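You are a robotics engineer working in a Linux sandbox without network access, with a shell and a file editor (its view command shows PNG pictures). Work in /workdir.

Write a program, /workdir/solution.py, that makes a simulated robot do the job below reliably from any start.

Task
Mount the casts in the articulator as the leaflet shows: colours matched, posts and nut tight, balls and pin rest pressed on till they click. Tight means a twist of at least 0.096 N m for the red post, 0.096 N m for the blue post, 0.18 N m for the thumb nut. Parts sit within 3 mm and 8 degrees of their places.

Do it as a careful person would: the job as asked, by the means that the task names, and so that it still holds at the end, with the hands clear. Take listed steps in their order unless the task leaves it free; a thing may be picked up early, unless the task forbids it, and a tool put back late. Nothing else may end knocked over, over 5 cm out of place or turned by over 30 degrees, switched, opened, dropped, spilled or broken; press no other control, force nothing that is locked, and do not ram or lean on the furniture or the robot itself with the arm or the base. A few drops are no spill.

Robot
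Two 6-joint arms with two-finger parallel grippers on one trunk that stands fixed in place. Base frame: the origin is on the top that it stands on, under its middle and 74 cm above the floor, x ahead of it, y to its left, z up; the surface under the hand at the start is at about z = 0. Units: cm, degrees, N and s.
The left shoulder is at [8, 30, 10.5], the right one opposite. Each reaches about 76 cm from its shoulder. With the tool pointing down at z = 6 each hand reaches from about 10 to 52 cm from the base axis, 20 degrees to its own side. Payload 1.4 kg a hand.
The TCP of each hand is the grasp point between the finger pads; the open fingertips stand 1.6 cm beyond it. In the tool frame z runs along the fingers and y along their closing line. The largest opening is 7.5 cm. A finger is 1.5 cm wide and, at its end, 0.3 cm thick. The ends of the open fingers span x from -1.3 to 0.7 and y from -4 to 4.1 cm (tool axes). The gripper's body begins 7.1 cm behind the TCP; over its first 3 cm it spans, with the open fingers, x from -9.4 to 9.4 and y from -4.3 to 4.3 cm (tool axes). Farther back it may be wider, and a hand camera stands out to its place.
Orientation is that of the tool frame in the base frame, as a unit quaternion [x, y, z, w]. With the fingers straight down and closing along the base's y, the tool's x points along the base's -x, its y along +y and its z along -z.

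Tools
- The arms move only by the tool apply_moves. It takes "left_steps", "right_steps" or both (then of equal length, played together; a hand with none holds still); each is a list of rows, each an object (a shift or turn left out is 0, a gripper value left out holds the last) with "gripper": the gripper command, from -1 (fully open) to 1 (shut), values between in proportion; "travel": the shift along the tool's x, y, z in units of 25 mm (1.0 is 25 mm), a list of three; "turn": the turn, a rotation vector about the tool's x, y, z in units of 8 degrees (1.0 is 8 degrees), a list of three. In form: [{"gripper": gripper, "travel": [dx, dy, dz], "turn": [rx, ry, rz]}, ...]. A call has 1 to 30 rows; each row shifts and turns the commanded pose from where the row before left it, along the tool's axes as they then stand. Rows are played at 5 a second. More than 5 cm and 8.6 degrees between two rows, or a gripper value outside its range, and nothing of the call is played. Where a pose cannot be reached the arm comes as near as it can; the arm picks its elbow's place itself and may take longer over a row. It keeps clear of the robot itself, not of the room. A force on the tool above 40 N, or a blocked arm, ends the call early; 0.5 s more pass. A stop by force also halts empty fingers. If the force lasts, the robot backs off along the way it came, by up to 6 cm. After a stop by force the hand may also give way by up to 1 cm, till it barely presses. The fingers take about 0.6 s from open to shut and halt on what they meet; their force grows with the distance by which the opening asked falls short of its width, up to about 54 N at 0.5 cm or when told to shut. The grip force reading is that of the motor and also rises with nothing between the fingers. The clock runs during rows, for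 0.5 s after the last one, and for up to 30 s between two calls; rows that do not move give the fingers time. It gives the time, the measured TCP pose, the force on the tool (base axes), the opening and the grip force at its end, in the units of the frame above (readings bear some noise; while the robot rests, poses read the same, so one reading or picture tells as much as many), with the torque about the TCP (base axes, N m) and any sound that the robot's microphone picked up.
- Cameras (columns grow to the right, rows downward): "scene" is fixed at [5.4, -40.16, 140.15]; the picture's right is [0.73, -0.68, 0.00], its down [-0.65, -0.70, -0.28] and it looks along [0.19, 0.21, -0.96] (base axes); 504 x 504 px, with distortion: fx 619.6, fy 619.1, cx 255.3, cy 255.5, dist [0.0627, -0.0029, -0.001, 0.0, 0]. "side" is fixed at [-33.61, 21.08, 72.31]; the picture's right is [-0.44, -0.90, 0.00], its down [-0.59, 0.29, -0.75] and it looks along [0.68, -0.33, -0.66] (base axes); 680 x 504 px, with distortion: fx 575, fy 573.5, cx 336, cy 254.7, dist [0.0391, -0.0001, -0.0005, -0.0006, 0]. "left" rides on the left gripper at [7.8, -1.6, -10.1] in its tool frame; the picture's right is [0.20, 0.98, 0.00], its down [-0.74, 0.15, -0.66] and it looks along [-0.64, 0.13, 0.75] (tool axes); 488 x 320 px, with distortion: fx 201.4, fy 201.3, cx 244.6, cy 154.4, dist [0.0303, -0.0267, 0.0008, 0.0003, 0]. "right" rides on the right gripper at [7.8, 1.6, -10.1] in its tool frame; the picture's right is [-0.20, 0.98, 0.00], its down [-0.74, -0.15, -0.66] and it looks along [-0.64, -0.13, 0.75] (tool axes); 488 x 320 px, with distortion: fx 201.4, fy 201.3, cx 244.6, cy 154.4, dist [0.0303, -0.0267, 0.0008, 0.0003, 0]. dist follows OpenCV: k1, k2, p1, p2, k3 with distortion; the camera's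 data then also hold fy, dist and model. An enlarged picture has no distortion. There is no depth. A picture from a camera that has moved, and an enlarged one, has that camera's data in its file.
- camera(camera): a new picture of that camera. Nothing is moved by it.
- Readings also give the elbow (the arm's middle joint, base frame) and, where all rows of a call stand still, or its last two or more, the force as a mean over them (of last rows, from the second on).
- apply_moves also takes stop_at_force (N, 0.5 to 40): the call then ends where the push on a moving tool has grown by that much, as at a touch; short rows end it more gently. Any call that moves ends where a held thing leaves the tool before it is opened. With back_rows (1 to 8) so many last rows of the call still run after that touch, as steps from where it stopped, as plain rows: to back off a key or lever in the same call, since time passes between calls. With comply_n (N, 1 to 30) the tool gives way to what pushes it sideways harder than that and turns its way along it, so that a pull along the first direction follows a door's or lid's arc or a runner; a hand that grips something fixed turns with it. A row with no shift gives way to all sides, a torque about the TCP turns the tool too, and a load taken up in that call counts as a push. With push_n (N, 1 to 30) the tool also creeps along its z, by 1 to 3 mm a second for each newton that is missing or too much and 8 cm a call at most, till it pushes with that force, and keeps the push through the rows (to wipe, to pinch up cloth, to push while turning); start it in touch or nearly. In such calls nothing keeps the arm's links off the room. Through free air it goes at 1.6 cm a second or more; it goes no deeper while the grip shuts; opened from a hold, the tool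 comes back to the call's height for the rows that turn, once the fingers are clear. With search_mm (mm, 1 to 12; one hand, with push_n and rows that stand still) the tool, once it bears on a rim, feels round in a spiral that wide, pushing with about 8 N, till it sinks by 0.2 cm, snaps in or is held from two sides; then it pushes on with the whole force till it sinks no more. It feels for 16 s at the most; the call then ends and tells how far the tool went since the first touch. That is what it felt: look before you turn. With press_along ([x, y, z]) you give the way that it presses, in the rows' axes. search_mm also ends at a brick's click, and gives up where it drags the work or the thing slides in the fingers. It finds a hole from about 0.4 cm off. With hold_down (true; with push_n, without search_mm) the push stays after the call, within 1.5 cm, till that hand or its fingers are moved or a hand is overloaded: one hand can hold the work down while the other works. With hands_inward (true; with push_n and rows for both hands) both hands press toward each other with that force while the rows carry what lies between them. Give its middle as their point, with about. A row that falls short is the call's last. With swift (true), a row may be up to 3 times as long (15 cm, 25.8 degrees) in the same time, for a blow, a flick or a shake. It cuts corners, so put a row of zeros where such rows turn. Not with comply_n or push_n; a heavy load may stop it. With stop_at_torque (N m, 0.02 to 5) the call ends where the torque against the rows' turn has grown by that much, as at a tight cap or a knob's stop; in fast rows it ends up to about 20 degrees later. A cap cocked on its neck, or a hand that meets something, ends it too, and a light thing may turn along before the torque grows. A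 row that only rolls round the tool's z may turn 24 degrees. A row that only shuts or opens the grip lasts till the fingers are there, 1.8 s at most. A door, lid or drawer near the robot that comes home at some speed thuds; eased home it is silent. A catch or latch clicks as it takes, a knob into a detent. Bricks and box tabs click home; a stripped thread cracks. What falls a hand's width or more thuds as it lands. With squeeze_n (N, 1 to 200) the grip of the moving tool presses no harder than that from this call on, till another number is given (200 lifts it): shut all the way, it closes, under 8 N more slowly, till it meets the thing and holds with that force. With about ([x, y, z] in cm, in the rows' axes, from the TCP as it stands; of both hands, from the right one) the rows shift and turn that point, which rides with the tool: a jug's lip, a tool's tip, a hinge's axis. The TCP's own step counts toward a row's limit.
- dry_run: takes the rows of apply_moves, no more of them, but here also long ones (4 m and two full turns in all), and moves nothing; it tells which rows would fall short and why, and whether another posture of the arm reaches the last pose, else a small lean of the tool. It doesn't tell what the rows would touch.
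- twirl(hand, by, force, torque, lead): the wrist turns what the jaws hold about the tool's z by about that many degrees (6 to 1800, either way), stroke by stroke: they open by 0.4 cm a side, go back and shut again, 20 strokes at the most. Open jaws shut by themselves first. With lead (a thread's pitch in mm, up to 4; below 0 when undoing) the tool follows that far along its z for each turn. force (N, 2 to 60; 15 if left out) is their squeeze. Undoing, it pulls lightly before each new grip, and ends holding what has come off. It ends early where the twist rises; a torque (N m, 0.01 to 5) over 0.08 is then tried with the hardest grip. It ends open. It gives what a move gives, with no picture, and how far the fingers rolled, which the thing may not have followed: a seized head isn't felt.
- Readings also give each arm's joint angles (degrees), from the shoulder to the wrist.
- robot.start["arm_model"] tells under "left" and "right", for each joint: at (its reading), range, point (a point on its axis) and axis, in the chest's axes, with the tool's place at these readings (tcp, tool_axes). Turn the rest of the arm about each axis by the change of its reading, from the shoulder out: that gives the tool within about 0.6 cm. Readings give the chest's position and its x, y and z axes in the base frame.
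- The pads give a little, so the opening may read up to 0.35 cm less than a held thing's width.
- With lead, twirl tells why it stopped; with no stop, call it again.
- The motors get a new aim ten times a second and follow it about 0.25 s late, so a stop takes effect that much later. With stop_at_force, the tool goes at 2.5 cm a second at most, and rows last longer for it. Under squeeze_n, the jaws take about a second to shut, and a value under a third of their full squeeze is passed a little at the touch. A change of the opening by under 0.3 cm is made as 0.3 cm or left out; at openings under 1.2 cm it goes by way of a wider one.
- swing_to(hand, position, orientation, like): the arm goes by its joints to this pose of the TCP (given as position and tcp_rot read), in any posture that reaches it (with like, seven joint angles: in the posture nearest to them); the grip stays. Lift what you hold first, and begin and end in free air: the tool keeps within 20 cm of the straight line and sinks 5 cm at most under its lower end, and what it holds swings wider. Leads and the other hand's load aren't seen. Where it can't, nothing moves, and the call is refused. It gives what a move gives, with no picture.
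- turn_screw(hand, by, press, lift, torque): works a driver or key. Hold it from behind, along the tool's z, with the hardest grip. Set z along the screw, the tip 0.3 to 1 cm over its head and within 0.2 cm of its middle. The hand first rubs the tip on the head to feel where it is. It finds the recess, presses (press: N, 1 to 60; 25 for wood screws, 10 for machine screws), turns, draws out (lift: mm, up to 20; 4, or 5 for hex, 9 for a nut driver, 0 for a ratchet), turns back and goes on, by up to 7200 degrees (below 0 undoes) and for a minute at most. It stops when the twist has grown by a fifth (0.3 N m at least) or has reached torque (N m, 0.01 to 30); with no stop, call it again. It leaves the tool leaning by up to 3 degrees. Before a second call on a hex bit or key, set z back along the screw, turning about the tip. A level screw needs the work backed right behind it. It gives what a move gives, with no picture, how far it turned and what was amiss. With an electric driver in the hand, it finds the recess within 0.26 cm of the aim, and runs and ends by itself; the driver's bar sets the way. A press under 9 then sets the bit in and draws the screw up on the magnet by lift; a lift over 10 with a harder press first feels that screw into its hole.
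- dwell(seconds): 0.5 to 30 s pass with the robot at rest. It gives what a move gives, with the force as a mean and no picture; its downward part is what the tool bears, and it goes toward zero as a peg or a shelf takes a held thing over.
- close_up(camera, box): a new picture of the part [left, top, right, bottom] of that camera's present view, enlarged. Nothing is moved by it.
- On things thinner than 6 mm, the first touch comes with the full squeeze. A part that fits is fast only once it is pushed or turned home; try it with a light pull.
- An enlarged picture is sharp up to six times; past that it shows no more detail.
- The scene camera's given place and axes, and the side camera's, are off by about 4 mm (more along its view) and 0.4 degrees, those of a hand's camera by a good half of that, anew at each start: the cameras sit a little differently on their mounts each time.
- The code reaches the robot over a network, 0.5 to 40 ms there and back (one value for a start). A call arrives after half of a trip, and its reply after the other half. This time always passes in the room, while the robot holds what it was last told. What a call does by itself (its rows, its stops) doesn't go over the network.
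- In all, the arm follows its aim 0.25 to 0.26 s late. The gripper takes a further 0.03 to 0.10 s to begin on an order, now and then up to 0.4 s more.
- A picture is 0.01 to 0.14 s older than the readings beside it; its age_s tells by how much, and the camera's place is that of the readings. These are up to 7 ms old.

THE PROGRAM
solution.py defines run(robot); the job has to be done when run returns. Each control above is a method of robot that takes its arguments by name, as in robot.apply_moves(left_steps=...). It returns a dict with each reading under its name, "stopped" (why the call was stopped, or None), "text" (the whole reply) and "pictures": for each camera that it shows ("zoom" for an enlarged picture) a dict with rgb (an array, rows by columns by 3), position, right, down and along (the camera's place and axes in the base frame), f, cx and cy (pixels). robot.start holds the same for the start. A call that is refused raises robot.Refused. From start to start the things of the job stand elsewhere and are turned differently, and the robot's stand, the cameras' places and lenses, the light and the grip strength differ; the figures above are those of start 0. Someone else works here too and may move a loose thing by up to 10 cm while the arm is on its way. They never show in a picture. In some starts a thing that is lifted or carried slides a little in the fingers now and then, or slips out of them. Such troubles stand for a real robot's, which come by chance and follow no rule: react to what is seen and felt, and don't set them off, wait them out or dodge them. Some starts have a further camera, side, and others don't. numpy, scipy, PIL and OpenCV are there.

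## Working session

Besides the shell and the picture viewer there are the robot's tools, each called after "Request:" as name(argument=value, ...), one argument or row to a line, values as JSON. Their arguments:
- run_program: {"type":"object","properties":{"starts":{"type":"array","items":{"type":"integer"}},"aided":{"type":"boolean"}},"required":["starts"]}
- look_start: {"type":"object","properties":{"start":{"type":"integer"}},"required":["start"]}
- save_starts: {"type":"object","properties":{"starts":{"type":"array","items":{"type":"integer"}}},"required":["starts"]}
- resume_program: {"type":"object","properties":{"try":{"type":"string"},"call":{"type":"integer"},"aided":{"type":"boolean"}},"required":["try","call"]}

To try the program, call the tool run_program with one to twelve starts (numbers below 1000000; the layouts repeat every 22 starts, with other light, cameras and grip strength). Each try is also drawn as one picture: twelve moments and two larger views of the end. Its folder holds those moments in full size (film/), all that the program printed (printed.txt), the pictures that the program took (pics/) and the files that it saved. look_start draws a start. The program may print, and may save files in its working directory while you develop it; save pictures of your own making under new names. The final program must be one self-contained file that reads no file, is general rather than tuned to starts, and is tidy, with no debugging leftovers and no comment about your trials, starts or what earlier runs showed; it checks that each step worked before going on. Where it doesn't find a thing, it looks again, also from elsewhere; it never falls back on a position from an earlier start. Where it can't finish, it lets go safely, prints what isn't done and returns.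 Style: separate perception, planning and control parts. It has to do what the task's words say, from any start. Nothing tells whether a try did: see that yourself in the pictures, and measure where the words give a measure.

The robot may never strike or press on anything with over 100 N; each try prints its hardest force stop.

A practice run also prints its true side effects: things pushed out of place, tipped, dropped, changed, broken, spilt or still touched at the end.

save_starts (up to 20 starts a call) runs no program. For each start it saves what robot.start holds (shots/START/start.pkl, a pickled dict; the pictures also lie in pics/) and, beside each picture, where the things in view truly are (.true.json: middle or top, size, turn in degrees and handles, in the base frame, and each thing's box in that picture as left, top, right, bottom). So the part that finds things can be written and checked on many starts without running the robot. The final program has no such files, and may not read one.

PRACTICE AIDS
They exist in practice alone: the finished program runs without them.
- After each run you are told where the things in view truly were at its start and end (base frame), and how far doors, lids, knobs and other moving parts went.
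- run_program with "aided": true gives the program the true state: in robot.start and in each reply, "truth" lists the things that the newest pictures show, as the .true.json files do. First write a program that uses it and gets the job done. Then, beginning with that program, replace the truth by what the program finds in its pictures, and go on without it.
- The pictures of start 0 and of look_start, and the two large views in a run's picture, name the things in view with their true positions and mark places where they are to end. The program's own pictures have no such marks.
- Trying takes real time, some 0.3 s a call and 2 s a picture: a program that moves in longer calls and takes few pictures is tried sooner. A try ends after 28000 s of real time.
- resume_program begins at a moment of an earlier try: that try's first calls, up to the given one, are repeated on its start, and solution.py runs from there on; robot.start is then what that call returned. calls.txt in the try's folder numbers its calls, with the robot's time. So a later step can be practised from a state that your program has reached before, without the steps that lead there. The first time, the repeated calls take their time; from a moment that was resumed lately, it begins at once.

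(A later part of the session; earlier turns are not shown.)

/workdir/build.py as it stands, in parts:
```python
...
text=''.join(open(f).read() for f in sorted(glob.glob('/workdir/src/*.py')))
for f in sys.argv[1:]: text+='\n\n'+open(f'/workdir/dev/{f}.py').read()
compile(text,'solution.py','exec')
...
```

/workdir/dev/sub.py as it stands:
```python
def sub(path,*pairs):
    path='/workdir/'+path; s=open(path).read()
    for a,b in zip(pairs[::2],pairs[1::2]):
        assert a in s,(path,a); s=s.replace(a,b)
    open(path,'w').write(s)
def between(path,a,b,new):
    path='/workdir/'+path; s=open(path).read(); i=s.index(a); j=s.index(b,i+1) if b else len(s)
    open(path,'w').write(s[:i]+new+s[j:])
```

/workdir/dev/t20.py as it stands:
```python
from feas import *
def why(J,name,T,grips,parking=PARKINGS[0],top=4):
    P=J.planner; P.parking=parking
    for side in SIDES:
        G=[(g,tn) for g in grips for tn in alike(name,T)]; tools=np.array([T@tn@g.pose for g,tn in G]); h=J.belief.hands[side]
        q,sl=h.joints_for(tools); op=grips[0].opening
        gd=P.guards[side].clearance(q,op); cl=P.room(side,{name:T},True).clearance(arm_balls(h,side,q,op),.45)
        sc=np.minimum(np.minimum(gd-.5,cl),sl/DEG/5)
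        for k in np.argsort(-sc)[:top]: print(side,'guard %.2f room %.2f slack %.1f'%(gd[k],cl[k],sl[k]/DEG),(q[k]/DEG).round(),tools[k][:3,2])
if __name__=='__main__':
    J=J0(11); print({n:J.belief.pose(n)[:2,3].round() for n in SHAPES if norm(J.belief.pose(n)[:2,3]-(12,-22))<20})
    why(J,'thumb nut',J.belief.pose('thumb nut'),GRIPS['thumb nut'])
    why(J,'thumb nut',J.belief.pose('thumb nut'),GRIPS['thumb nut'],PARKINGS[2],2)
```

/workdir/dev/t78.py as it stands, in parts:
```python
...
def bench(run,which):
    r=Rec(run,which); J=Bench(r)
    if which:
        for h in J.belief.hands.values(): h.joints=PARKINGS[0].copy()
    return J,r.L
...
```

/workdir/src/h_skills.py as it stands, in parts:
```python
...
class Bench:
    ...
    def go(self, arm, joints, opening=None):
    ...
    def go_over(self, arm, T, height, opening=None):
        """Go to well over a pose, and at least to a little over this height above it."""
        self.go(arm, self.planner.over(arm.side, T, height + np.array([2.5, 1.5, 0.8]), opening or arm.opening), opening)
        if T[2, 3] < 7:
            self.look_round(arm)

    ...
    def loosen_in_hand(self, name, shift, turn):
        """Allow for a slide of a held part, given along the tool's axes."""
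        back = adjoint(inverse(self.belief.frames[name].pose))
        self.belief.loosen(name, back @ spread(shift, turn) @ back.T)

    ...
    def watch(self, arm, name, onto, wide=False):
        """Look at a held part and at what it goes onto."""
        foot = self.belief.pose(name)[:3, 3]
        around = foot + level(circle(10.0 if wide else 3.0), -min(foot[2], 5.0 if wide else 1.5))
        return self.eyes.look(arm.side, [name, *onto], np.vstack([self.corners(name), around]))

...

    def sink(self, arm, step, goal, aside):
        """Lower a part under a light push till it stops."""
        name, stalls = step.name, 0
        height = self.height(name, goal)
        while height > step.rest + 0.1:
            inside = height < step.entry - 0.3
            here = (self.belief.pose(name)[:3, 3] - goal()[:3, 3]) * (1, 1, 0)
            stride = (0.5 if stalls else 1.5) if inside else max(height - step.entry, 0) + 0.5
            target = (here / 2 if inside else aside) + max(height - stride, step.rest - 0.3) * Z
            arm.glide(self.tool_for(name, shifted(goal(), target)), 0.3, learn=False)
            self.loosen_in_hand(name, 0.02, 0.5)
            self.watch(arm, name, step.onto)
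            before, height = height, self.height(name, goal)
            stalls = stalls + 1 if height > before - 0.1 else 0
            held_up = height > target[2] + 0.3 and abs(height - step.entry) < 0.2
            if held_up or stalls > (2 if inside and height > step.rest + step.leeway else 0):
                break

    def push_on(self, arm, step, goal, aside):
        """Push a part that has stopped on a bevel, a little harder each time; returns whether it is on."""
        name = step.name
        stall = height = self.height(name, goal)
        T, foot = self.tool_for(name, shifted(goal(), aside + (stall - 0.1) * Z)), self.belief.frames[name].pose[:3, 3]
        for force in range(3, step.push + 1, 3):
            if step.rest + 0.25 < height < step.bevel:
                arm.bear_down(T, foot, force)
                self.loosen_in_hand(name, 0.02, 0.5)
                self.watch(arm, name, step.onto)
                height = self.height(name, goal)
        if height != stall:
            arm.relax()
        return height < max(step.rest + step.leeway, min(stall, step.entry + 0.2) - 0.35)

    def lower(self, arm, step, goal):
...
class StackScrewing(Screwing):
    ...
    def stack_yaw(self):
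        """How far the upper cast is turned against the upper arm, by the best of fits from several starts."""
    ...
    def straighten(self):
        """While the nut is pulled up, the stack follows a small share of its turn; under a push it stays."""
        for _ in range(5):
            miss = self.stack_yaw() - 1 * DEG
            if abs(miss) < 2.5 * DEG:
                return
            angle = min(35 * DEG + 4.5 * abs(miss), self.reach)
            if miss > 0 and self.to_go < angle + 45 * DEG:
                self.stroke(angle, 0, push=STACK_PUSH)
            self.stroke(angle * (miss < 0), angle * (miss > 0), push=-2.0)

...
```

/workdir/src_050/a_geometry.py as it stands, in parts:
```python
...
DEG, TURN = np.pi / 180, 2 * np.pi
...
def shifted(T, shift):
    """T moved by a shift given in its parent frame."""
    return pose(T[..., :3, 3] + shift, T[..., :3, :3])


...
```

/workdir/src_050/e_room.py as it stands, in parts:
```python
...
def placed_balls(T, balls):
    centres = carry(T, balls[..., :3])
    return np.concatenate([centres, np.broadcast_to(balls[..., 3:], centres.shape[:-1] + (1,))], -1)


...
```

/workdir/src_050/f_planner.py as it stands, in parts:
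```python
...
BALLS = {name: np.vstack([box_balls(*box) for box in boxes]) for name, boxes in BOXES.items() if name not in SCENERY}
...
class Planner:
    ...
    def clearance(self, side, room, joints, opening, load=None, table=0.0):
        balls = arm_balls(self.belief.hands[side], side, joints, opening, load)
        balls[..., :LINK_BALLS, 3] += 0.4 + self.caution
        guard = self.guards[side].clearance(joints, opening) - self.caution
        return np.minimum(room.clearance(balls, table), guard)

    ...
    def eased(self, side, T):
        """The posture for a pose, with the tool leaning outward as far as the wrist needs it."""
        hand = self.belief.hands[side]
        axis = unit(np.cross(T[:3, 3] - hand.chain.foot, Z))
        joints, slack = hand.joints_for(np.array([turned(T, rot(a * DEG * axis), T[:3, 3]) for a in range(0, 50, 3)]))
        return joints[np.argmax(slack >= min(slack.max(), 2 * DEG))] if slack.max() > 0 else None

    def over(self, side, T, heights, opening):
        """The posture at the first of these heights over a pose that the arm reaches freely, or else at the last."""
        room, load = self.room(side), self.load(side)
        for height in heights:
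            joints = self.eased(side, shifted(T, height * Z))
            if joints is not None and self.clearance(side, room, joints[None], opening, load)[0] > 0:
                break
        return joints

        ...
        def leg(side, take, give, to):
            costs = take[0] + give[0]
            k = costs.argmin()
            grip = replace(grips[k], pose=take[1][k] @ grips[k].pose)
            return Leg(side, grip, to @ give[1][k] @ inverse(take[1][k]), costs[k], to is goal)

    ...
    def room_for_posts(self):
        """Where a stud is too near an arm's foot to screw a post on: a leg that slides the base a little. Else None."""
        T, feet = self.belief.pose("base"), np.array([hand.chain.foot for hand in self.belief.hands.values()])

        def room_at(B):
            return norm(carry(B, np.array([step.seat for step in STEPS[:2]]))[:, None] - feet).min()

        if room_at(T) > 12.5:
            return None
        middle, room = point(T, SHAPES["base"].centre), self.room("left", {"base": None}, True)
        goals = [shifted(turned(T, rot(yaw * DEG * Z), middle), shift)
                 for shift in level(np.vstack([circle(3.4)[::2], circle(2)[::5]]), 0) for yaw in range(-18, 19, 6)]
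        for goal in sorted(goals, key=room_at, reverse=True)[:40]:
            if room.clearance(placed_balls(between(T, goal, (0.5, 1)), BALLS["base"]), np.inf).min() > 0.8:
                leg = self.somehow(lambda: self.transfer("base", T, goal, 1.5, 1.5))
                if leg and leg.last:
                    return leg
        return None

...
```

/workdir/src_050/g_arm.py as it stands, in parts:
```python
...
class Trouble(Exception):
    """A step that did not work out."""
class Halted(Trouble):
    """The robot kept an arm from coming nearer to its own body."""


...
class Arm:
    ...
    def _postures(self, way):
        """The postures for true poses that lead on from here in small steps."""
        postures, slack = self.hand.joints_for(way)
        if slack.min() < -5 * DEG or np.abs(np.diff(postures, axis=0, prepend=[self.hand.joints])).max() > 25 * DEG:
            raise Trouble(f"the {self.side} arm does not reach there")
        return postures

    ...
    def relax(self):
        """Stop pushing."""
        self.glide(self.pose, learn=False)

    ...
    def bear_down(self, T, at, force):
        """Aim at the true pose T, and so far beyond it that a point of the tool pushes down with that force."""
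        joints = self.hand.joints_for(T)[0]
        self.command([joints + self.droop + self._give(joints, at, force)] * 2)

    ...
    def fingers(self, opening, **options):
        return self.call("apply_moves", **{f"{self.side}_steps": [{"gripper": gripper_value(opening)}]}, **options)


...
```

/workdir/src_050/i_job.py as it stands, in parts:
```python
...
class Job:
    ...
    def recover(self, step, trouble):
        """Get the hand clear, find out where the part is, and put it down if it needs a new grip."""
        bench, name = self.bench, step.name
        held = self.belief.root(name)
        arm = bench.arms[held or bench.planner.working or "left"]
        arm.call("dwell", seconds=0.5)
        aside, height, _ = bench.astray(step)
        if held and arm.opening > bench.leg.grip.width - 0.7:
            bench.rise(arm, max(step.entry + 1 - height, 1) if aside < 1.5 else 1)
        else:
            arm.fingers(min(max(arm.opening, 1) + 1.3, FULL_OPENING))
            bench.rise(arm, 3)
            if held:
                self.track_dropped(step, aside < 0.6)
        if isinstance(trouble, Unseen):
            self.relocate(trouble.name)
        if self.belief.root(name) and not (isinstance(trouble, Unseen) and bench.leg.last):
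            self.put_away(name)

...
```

```bash
cd /workdir && V=2 W=170 dev/lg.sh 050_start236 "do blue ball" "do red ball" | grep -v "look \|surprise" | head -50; cat src/e_room.py | sed -n 60,175p
```

```text
[276 452s] do blue ball
[277 452s]    astray 28.55 -8.41 90.0
[277 452s]    plan leg(left grip(tilt -70) [12.82  0.81  9.3 ] c5.7 last) -14.999999999999998
[277 452s] ||take left blue ball grip(tilt -70)
[284 459s]       at truth blue ball shows 0.58 score 0.92 top [ 0.92 39.82  6.55  4.71]
[284 459s]       at truth blue ball shows 0.74 score 0.78 top [ 0.77 40.21  6.17  3.14]
[285 459s]    search left 1 lost []
[288 462s]    dip 90 90
[290 464s]   truth blue ball [39.2, 6.5, 0.9] yaw -116.0 tilt 90 [0.0, 1.8] belief [39.99  6.51  0.89] yaw -115.6 tilt 90.0
[291 465s]    fingers 1.71 30.5 {'squeeze_n': 35}
[293 466s]    in hand [ 0.01  0.02 -0.05  0.04 -0.   -0.04]
[293 466s] |||lower left blue ball .
[305 477s]    = blue ball: true xy [0.07 0.03] z [10.7, 13.3] yaw -12 tilt 0 | belief [0.03 0.01 1.37] yaw 167.5 tilt 0.5
[306 478s]    glide: miss [ 0.13 -0.09  0.25] F [-4.   4.6 -0.1] (10.1, 0)
[308 480s]    glide: miss [-0.03 -0.16  0.51] F [-1.9  5.5  5.2] (10.1, 0)
[310 481s]    bear 3 [ 0.1  -0.01 -0.22] [ 0.2 -3.  -0.6]
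[312 482s]    bear 6 [ 0.04  0.03 -0.37] [-1.9 -4.9  2.8]
[314 483s]     > apply_moves {'left hand out of reach, approached as far as the arm can': "row 1 (row 1: the arm would meet the robot's body; short by 2.1 cm and 5.0 degr
[314 483s]    halts []
[314 483s] ||||||TROUBLE in bear_down : the left arm came too near to the robot @ ['bear_down', 'command', 'call']
[314 483s] |recover blue ball the left arm came too near to the robot
[315 484s]    astray 0.08 0.45 0.4
[316 485s] |||set_down left blue ball .
[317 486s]    swing left [ 0.2  0.1  0.  -0.5 -0.1  0.2]
[320 490s]    gone scene ['upper arm']
[320 490s] ||||TROUBLE in set_down : the upper arm is not where it was @ ['set_down', 'go_over', 'look_round']
[320 490s] |recover blue ball the upper arm is not where it was
[321 492s]    astray 50.46 -5.83 90.0
[322 493s] ||find [upper arm]
[323 493s]       at truth upper arm shows 0.19 score 0.58 top [ 0.7  21.24 62.22  3.14]
[326 493s]    search scene 1 lost ['upper arm']
[327 493s]       at truth upper arm shows 0.22 score 0.47 top [ 0.68 79.18 22.33  3.04]
[329 493s]    search left 1 lost ['upper arm']
[331 505s]       at truth upper arm shows 0.77 score 0.68 top [ 0.71 21.24 62.22  3.14]
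[334 505s]    search scene 1 lost ['upper arm']
[337 514s]       at truth upper arm shows 1.00 score 0.69 top [  0.7  -11.05  26.13   2.63]
[340 514s]    search scene 1 lost ['upper arm']
[342 522s]       at truth upper arm shows 1.00 score 0.68 top [ 0.7  21.24 62.22  3.14]
[345 522s]    search scene 1 lost ['upper arm']
[348 532s]       at truth upper arm shows 1.00 score 0.69 top [  0.7  -11.05  18.53   2.74]
[351 532s]    search scene 1 lost ['upper arm']
[354 544s]       at truth upper arm shows 1.00 score 0.68 top [ 0.7  21.24 62.22  3.14]
[357 544s]    search scene 1 lost ['upper arm']
[360 556s]       at truth upper arm shows 0.78 score 0.69 top [ 0.71 21.24 62.22  3.14]
[363 556s]    search scene 1 lost ['upper arm']
[365 566s]     > apply_moves {'stopped': 'stopped in row 5 (left hand): the held thing left the tool; the commanded pose is now the measured one', 'heard': 'thud', 'stopp
[365 566s] ||||TROUBLE in look_down_on : a part slipped out of the left hand @ ['look_down_on', 'go', 'travel', 'command', 'call']
[366 567s]    swing left [-0.1 -0.   0.  -0.  -0.1  0.1]
[369 571s]       at truth upper arm shows 0.00 score 0.40 top None
[369 571s]    search right 1 lost ['upper arm']
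    def __init__(self, boxes):
        poses, self.halves, self.rounding = (np.array(column, np.float32) for column in zip(*boxes))
        self.frames, self.centres = inverse(poses).astype(np.float32), poses[:, :3, 3]
        self.sizes = norm(self.halves)

    def clearance(self, balls, table=0.0, most=5.0):
        """The least free space, up to most, around each set of balls (n x m x 4)."""
        centres, radii = balls[..., :3].astype(np.float32), balls[..., 3].astype(np.float32)
        least = np.minimum((centres[..., 2] - radii).min(-1) + table, most)
        low, high = (centres - radii[..., None]).min(1), (centres + radii[..., None]).max(1)
        away = norm(np.maximum(np.maximum(low[:, None] - self.centres, self.centres - high[:, None]), 0))
        for k, near in enumerate((away - self.sizes < most).T):
            if not near.any():
                continue
            over = np.abs(centres[near] @ self.frames[k, :3, :3].T + self.frames[k, :3, 3]) - self.halves[k]
            dx, dy = over[..., 0] + self.rounding[k], over[..., 1] + self.rounding[k]
            flat = np.hypot(np.maximum(dx, 0), np.maximum(dy, 0)) + np.minimum(np.maximum(dx, dy), 0)
            flat -= self.rounding[k]
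            tall = over[..., 2]
            distance = np.hypot(np.maximum(flat, 0), np.maximum(tall, 0)) + np.minimum(np.maximum(flat, tall), 0)
            least[near] = np.minimum(least[near], (distance - radii[near]).min(-1))
        return least


class Guard:
    """Tells how far postures stay from those in which the robot halts an arm near its own body, or it has touched."""
    FINGER = np.array([(0.1, 0, 0.6, 0.6), (0.1, 0.8, -2.9, 0.8), (-3.5, -0.5, -3.6, 2.2),
                       (-0.2, 1.6, -6.2, 1.2), (-4.4, 0.8, -6.8, 1.9), (-8, 1.2, -6.2, 1.5)])
    HAND = np.array([(8.6, 1.9, -11.3, 1.3), (7.1, 1.9, -10.3, 1.4), (-7.3, 1.8, -7.3, 2.2), (-7.3, -1.8, -7.3, 2.2),
                     (-4.6, 0, -9.5, 3.7), (-4.6, 0, -14.5, 3), (-4.6, 0, -17.5, 3)])

    def __init__(self, chain, side):
        self.chain, self.hand = chain, self.HAND * (1, 1 if side == "right" else -1, 1, 1)
        feet = [(pose(chain.foot * (1, side, 1)), (1.7, 8.8, 4.4), 0.1) for side in (1, -1)]
        self.fixed = Room(feet + [(pose(), (1.9, 1.9, 7.2), 1.9), (MAST_POSE @ pose(40 * Z), (0.1, 0.1, 40), 0.1)])
        _, shoulder, elbow, pitch, yaw, _ = chain.points
        self.shoulder = np.array([(*shoulder, 5.0), (*chain.foot[:2], shoulder[2], 4.8)])
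        self.upper = np.c_[shoulder + np.outer((0.15, 0.3, 0.45, 0.6), elbow - shoulder), (4.9, 3.9, 4.1, 3.0)]
        self.wrist = np.array([(*pitch, 4.3), (*yaw, 3.7)])
        self.halts, self.touches = [], []

    def note_halt(self, joints, opening):
        """Take in that the robot halted the arm in this posture."""
        free = self.clearance(joints[None], opening)[0]
        if free < 2:
            self.halts.append((joints, free + 0.3))

    def clearance(self, joints, opening):
        links = self.chain.links(joints)
        fingers = [(self.FINGER + (0, opening / 2, 0, 0)) * (1, side, 1, 1) for side in (1, -1)]
        hand = placed_balls(links[5] @ self.chain.tool, np.vstack([self.hand, *fingers]))
        arm = np.hstack([placed_balls(links[0], self.shoulder), placed_balls(links[1], self.upper)])[:, None]
        apart = norm(hand[:, :, None, :3] - arm[..., :3]) - hand[:, :, None, 3] - arm[..., 3]
        fixed = self.fixed.clearance(np.hstack([hand, placed_balls(links[3], self.wrist)]), np.inf, 8.0) - 2.5
        errors = [np.maximum(error - 0.12 * norm((joints - at) * JOINT_WEIGHTS), 0) for at, error in self.halts]
        touches = [norm((joints - at) * JOINT_WEIGHTS) - 3 for at in self.touches]
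        return np.min([np.minimum(apart.min((1, 2)), fixed) - sum(errors), *touches], 0)


JOINT_WEIGHTS = np.array([40.0, 40.0, 35.0, 25.0, 20.0, 14.0])


def joint_way(a, b, step=1.5):
    count = int(np.ceil(norm((b - a) * JOINT_WEIGHTS) / step)) + 1
    return np.linspace(a, b, max(count, 2))


def find_route(start, goal, clearance, draw, margin):
    """Postures that lead from start to goal and keep a margin, except close to their ends."""
    ends = np.array([start, goal])
    at_ends = np.minimum(clearance(ends) - 0.15, margin)

    def free(a, b):
        way = joint_way(a, b)
        away = norm((way[:, None] - ends) * JOINT_WEIGHTS)
        needed = np.minimum((at_ends + 0.1 * away).min(1), margin)
        return all((clearance(way[s]) >= needed[s]).all() for s in (np.s_[len(way) // 2 % 4::4], np.s_[:]))

    if free(start, goal):
        return [start, goal]
    random = np.random.default_rng(0)
    trees = [([start], [None]), ([goal], [None])]

    def grow(tree, aim, longest):
        nodes, parents = tree
        distances = norm((np.array(nodes) - aim) * JOINT_WEIGHTS)
        k = int(distances.argmin())
        new = nodes[k] + (aim - nodes[k]) * min(1, longest / (distances[k] + 1e-9))
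        if not free(nodes[k], new):
            return None
        nodes.append(new)
        parents.append(k)
        return new

    def branch(tree):
        k, out = len(tree[0]) - 1, []
        while k is not None:
            out.append(tree[0][k])
            k = tree[1][k]
        return out

    for turn, aim in enumerate(draw(random)):
        new = grow(trees[turn % 2], aim, random.uniform(6, 30))
        if new is not None and grow(trees[1 - turn % 2], new, np.inf) is not None:
            route = branch(trees[0])[::-1] + branch(trees[1])[1:]
            break
    else:
        return None
    for _ in range(2):
        dense = [route[0]] + [q for a, b in zip(route, route[1:]) for q in joint_way(a, b, 8)[1:]]
        route, k = [dense[0]], 0
        while k < len(dense) - 1:
            k = next((j for j in range(len(dense) - 1, k + 1, -1) if free(dense[k], dense[j])), k + 1)
            route.append(dense[k])
        route = route[::-1]
    return route
```

```bash
cd /workdir && grep -n -B6 -A3 "something is in" runs/050_start235/log.txt | grep -v "look \|surprise" | cut -c1-190 | head -50; grep -n "apply_moves {" runs/050_start236/log.txt | head -3 | cut -c1-600
```

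```text
251-[326 492s]       at truth blue ball shows 1.00 score 0.75 top [  0.76   6.59 -15.54   0.  ]
252-[326 492s]       at truth blue ball shows 1.00 score 0.68 top [  0.77 -11.19  23.55   5.5 ]
253-[327 492s]    search left 1 lost []
254-[328 492s]    astray 38.13 -8.39 90.1
255-[328 492s]    plan leg(right grip(tilt 100) [17.91 -3.91  0.89] c3.5 relay) -14.999999999999998
256-[329 504s] ||take right blue ball grip(tilt 100)
257:[329 504s] ||||TROUBLE in reach_for : something is in the right arm's way @ ['reach_for', 'go_over', 'go', 'route']
258:[329 504s] |recover blue ball something is in the right arm's way
259-[330 505s]    astray 38.13 -8.39 90.1
260-[331 506s]    fingers 7.5 0.0 {}
261-[333 507s]    astray 38.13 -8.39 90.1
262-[333 507s]    plan leg(right grip(tilt 100) [17.91 -3.91  0.89] c3.6 relay) -14.999999999999998
263-[333 507s] ||take right blue ball grip(tilt 100)
264:[333 507s] ||||TROUBLE in reach_for : something is in the right arm's way @ ['reach_for', 'go_over', 'go', 'route']
265:[333 507s] |recover blue ball something is in the right arm's way
266-[334 510s]    astray 38.13 -8.39 90.1
267-[335 511s]    fingers 7.5 0.0 {}
268-[337 512s]    astray 38.13 -8.39 90.1
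269-[337 512s]    plan leg(right grip(tilt 100) [17.91 -3.91  0.89] c4.0 relay) -14.999999999999998
270-[337 512s] ||take right blue ball grip(tilt 100)
271:[337 512s] ||||TROUBLE in reach_for : something is in the right arm's way @ ['reach_for', 'go_over', 'go', 'route']
272:[337 512s] |recover blue ball something is in the right arm's way
273-[338 516s]    astray 38.13 -8.39 90.1
274-[339 516s]    fingers 7.5 0.2 {}
275-[341 517s]    astray 38.13 -8.39 90.1
276-[341 517s]    plan leg(right grip(tilt 100) [12.29 -9.    0.89] c4.5 relay) -14.999999999999998
277-[341 517s] ||take right blue ball grip(tilt 100)
278:[341 517s] ||||TROUBLE in reach_for : something is in the right arm's way @ ['reach_for', 'go_over', 'go', 'route']
279:[341 517s] |recover blue ball something is in the right arm's way
280-[342 521s]    astray 38.13 -8.39 90.1
281-[343 522s]    fingers 7.5 0.1 {}
282-[345 523s]    astray 38.13 -8.39 90.1
283-[345 523s]    plan leg(right grip(tilt 100) [17.91 -3.91  0.89] c4.7 relay) -14.999999999999998
284-[345 523s] ||take right blue ball grip(tilt 100)
285:[345 523s] ||||TROUBLE in reach_for : something is in the right arm's way @ ['reach_for', 'go_over', 'go', 'route']
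286:[345 523s] |recover blue ball something is in the right arm's way
287-[346 526s]    astray 38.13 -8.39 90.1
288-[347 527s]    fingers 7.5 0.1 {}
289-[349 528s]    astray 38.13 -8.39 90.1
248:[314 483s]     > apply_moves {'left hand out of reach, approached as far as the arm can': "row 1 (row 1: the arm would meet the robot's body; short by 2.1 cm and 5.0 degrees)"}
277:[365 566s]     > apply_moves {'stopped': 'stopped in row 5 (left hand): the held thing left the tool; the commanded pose is now the measured one', 'heard': 'thud', 'stopped in row 5 (left hand)': 'the held thing left the tool; the commanded pose is now the measured one'}
756:[1138 2304s]     > apply_moves {'heard': 'snap'}
```

```bash
cd /workdir && for s in 231 234; do grep -h "stack yaw\|stroke\|off centre" runs/050_start$s/log.txt | awk '/stack yaw/{f=1} f' | cut -c1-110 | head -24; echo; done; cat dev/t93.py; cat dev/t22.py | head -30
```

```text
[844 1140s]    stack yaw -7.8 true -10
[850 1150s]    stroke -74 sq 200 push -2.0 Tz -0.100 togo 0.46 [12.1, 13.7] 2
[851 1150s]    stack yaw 3.5 true 2
[857 1158s]    stroke 46 sq 200 push -2.0 Tz 0.130 togo 0.33 [12.1, 13.7] -5
[858 1158s]    stack yaw -3.5 true -5
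[864 1168s]    stroke -55 sq 200 push -2.0 Tz -0.070 togo 0.48 [12.1, 13.7] 4
[865 1168s]    stack yaw 5.4 true 4
[870 1176s]    stroke 55 sq 200 push -2.0 Tz 0.090 togo 0.33 [12.1, 13.7] -5
[871 1176s]    stack yaw -2.9 true -5
[877 1185s]    stroke -52 sq 200 push -2.0 Tz -0.070 togo 0.47 [12.1, 13.7] 4
[885 1200s]    stroke 198 sq 200 push 14.0 Tz 0.510 togo -0.08 [12.0, 13.7] 2
[892 1208s]    stroke 50 sq 200 push 14.0 Tz 0.680 togo -0.21 [12.0, 13.7] 2
[895 1209s]    stack yaw 4.8 true 2
[900 1216s]    stack yaw 3.6 true 2
[903 1222s]    stack yaw 4.3 true 2
[906 1228s]    stack yaw 3.9 true 2
[906 1228s]    off centre [-0.1   0.04  0.  ] yaw 4.1

[847 1128s]    stack yaw -9.2 true -9
[854 1141s]    stroke -81 sq 200 push -2.0 Tz -0.120 togo 0.47 [12.1, 13.7] 5
[855 1141s]    stack yaw 3.7 true 5
[861 1151s]    stroke 47 sq 200 push -2.0 Tz 0.070 togo 0.34 [12.1, 13.7] -5
[862 1151s]    stack yaw -5.7 true -5
[868 1161s]    stroke -65 sq 200 push -2.0 Tz -0.110 togo 0.52 [12.1, 13.7] 7
[869 1161s]    stack yaw 4.3 true 7
[875 1170s]    stroke 50 sq 200 push -2.0 Tz 0.120 togo 0.39 [12.1, 13.7] -4
[876 1170s]    stack yaw -3.7 true -4
[882 1180s]    stroke -56 sq 200 push -2.0 Tz -0.120 togo 0.54 [12.1, 13.7] 6
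[890 1196s]    stroke 198 sq 200 push 14.0 Tz 0.250 togo -0.01 [12.0, 13.7] 4
[897 1203s]    stroke 50 sq 200 push 14.0 Tz 0.480 togo -0.15 [12.0, 13.7] 4
[904 1211s]    stroke 50 sq 200 push 14.0 Tz 0.430 togo -0.29 [12.0, 13.7] 4
[907 1212s]    stack yaw 4.5 true 4
[912 1225s]    stack yaw 4.5 true 4
[915 1230s]    stack yaw 4.4 true 4
[918 1238s]    stack yaw 4.2 true 4
[918 1238s]    off centre [ 0.01  0.06 -0.  ] yaw 4.5

from t22 import *
job=load_cp('050_start238',0); J=job.bench; P=J.planner; b=J.belief
T=b.pose('base'); print(T[:3,3],yaw_of(T)/DEG, [n for n in SHAPES if not b.known([n])])
feet=np.array([h.chain.foot for h in b.hands.values()])
room_at=lambda B: norm(carry(B,np.array([s.seat for s in STEPS[:2]]))[:,None]-feet).min()
middle,room=point(T,SHAPES['base'].centre),P.room('left',{'base':None},True)
goals=[shifted(turned(T,rot(yaw*DEG*Z),middle),sh) for sh in level(np.vstack([circle(3.4)[::2],circle(2)[::5]]),0) for yaw in range(-18,19,6)]
print(room_at(T),'now',room.clearance(placed_balls(T[None],BALLS['base']),np.inf))
for g in sorted(goals,key=room_at,reverse=True)[:60:4]:
    c=room.clearance(placed_balls(between(T,g,(.5,1)),BALLS['base']),np.inf)
    print('%.1f'%room_at(g),(point(g,SHAPES['base'].centre)-middle)[:2],'%.0f'%(yaw_of(g@inverse(T))/DEG),c)
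t=time.process_time(); print(P.room_for_posts(),time.process_time()-t)
from t20 import *
class NoRobot: start=None
def load_cp(run,k): return restore(None,f'/workdir/runs/{run}/cp_{k}.pkl')
if __name__=='__main__':
    job=load_cp('035_start4',11); J=job.bench; b=J.belief
    for n in ('upper arm','leaflet'): T=b.pose(n); print(n,T[:3,3],yaw_of(T)/DEG)
    print([ (t['name'],t['centre'],t['yaw'],t['size']) for t in Spy.truth.values() if t['name']=='leaflet'])
    why(J,'upper arm',b.pose('upper arm'),GRIPS['upper arm']+OFF_CENTRE_GRIPS['upper arm'])
    s=STEPS[11]; print('seat'); why(J,'upper arm',J.seat(s),GRIPS['upper arm'])
    for side in SIDES: print(side,J.planner.grip_costs(side,'upper arm',GRIPS['upper arm'],J.seat(s),s.entry+.7)[0])
```

```bash
cd /workdir && cat > /tmp/fix1.py <<'EOF'
import sys; sys.path.insert(0,'/workdir/dev')
from sub import sub
sub('src/g_arm.py',
 '"""The robot kept an arm from coming nearer to its own body."""',
 '"""An arm is at the end of its reach, or the robot kept it from coming nearer to its own body."""',
 '''            raise Trouble(f"the {self.side} arm does not reach there")
        return postures''',
 '''            raise Halted(f"the {self.side} arm does not reach there")
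        return postures''')
sub('src/f_planner.py',
 '''    def over(self, side, T, heights, opening):
        """The posture at the first of these heights over a pose that the arm reaches freely, or else at the last."""
        room, load = self.room(side), self.load(side)
        for height in heights:
            joints = self.eased(side, shifted(T, height * Z))
            if joints is not None and self.clearance(side, room, joints[None], opening, load)[0] > 0:
''',
 '''    def over(self, side, T, height, opening):
        """A posture well over a pose; where the arm is not free there, a lower one, down to just over this height."""
        room, load = self.room(side), self.load(side)
        for more, needed in ((2.5, 0), (1.5, 0), (0.8, -0.5), (0.2, -0.5)):
            joints = self.eased(side, shifted(T, (height + more) * Z))
            if joints is not None and self.clearance(side, room, joints[None], opening, load)[0] > needed:
''',
 '''        for goal in sorted(goals, key=room_at, reverse=True)[:40]:
            if room.clearance(placed_balls(between(T, goal, (0.5, 1)), BALLS["base"]), np.inf).min() > 0.8:
''',
 '''        for margin, goal in itertools.product((0.8, 0.3, -0.3), sorted(goals, key=room_at, reverse=True)[:40]):
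            if room.clearance(placed_balls(between(T, goal, (0.5, 1)), BALLS["base"]), np.inf).min() > margin:
''')
sub('src/h_skills.py',
 '''        """Go to well over a pose, and at least to a little over this height above it."""
        self.go(arm, self.planner.over(arm.side, T, height + np.array([2.5, 1.5, 0.8]), opening or arm.opening), opening)
''',
 '''        self.go(arm, self.planner.over(arm.side, T, height, opening or arm.opening), opening)
''',
 '''        for force in range(3, step.push + 1, 3):
            if step.rest + 0.25 < height < step.bevel:
                arm.bear_down(T, foot, force)
                self.loosen_in_hand(name, 0.02, 0.5)
                self.watch(arm, name, step.onto)
                height = self.height(name, goal)
        if height != stall:
            arm.relax()
        return height < max(step.rest + step.leeway, min(stall, step.entry + 0.2) - 0.35)
''',
 '''        for force in range(3, step.push + 1, 3):
            if step.rest + 0.25 < height < step.bevel:
                with contextlib.suppress(Halted):
                    arm.bear_down(T, foot, force)
                height = self.look_for_height(arm, step, goal)
        if height != stall:
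            arm.relax()
            height = self.look_for_height(arm, step, goal)
        return arm.clicked or height < max(step.rest + step.leeway, min(stall, step.entry + 0.2) - 0.35)
''',
 '''    def sink(self, arm, step, goal, aside):
''',
 '''    def look_for_height(self, arm, step, goal):
        """How high a held part is over its goal, after a move that may have shifted it in the fingers."""
        self.loosen_in_hand(step.name, 0.02, 0.5)
        self.watch(arm, step.name, step.onto)
        return self.height(step.name, goal)

    def sink(self, arm, step, goal, aside):
''',
 '''            self.loosen_in_hand(name, 0.02, 0.5)
            self.watch(arm, name, step.onto)
            before, height = height, self.height(name, goal)
''',
 '''            before, height = height, self.look_for_height(arm, step, goal)
''',
 '''        for _ in range(5):
            miss = self.stack_yaw() - 1 * DEG
            if abs(miss) < 2.5 * DEG:
                return
            angle = min(35 * DEG + 4.5 * abs(miss), self.reach)
''',
 '''        share, miss = 1.0, 0.0
        for _ in range(5):
            before, miss = miss, self.stack_yaw() - 1 * DEG
            if abs(miss) < 2.5 * DEG:
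                return
            share *= 0.65 if miss * before < 0 else 1
            angle = min(share * (35 * DEG + 4.5 * abs(miss)), self.reach)
''')
sub('src/i_job.py',
 '''        """Get the hand clear, find out where the part is, and put it down if it needs a new grip."""
''',
 '''        """Get the hand clear, find out where the part is, and put it down if it needs a new grip.

        A push fit that has gone on is let go, as lifting it would lift the articulator too.
        """
''',
 '''        if held and arm.opening > bench.leg.grip.width - 0.7:
''',
 '''        gone_on = step.pressed and aside < 0.3 and height < step.rest + step.leeway
        if held and not gone_on and arm.opening > bench.leg.grip.width - 0.7:
''')
EOF
python3 /tmp/fix1.py && grep -n "arrow_seen" src/*.py dev/*.py | cut -c1-200; cat build.py; cat dev/lint.py
```

```text
src/c_xfinder.py:450:        self.arrow_seen = paleness[np.abs(turns) < 16 * DEG].max(), paleness[np.abs(turns) > 20 * DEG].max(), turns[paleness.argmax()] / DEG, len(shown)
dev/tr.py:54:traced(Eyes,'see_fingers',lambda s,r,side:log('   fingers seen m%.2f'%r.match,s.belief.frames[side+' camera'].pose[:3,3]),True); traced(Bench,'inspect'); traced(Finder,'check_arrow',lambd
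"""build.py [dev file ...]: concatenates src (and dev tails) into solution.py"""
import glob,sys
text=''.join(open(f).read() for f in sorted(glob.glob('/workdir/src/*.py')))
for f in sys.argv[1:]: text+='\n\n'+open(f'/workdir/dev/{f}.py').read()
compile(text,'solution.py','exec')
open('/workdir/solution.py','w').write(text); print(len(text.splitlines()),'lines')
"""undefined globals, unknown attributes and unused definitions in the built src"""
import glob,ast,dis,builtins,types,re,numpy,cv2,itertools,functools,contextlib
from scipy.spatial.transform import Rotation
src=''.join(open(f).read() for f in sorted(glob.glob('/workdir/src/*.py')))
code=compile(src,'s','exec'); G={'__name__':'builtins'}; exec(code,G)
def walk(c):
    yield c
    for k in c.co_consts:
        if isinstance(k,types.CodeType): yield from walk(k)
for c in walk(code):
    for i in dis.get_instructions(c):
        if i.opname=='LOAD_GLOBAL' and i.argval not in G and not hasattr(builtins,i.argval): print('undefined',i.argval,c.co_name,i.positions.lineno)
t=ast.parse(src); defs=set()
for n in ast.walk(t):
    if isinstance(n,(ast.FunctionDef,ast.ClassDef)): defs.add(n.name)
    if isinstance(n,ast.Attribute) and isinstance(n.ctx,ast.Store): defs.add(n.attr)
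    if isinstance(n,ast.Name) and isinstance(n.ctx,ast.Store) and (n.col_offset==0 or n.id.isupper()): defs.add(n.id)
    if isinstance(n,ast.AnnAssign): defs.add(n.target.id)
ext=set().union(*map(dir,(numpy,numpy.ndarray,numpy.linalg,numpy.random,numpy.random.Generator,numpy.add,cv2,itertools,functools,contextlib,Rotation,list,dict,set,str,slice)))
for n in ast.walk(t):
    if isinstance(n,ast.Attribute) and n.attr not in defs|ext: print('attr?',n.attr,n.lineno)
for d in sorted(defs):
    if len(re.findall(r'\b%s\b'%d,src))<2 and not d.startswith('__'): print('unused',d)
print('long lines',sum(len(l)>120 for l in src.splitlines()),'of',len(src.splitlines()))
```

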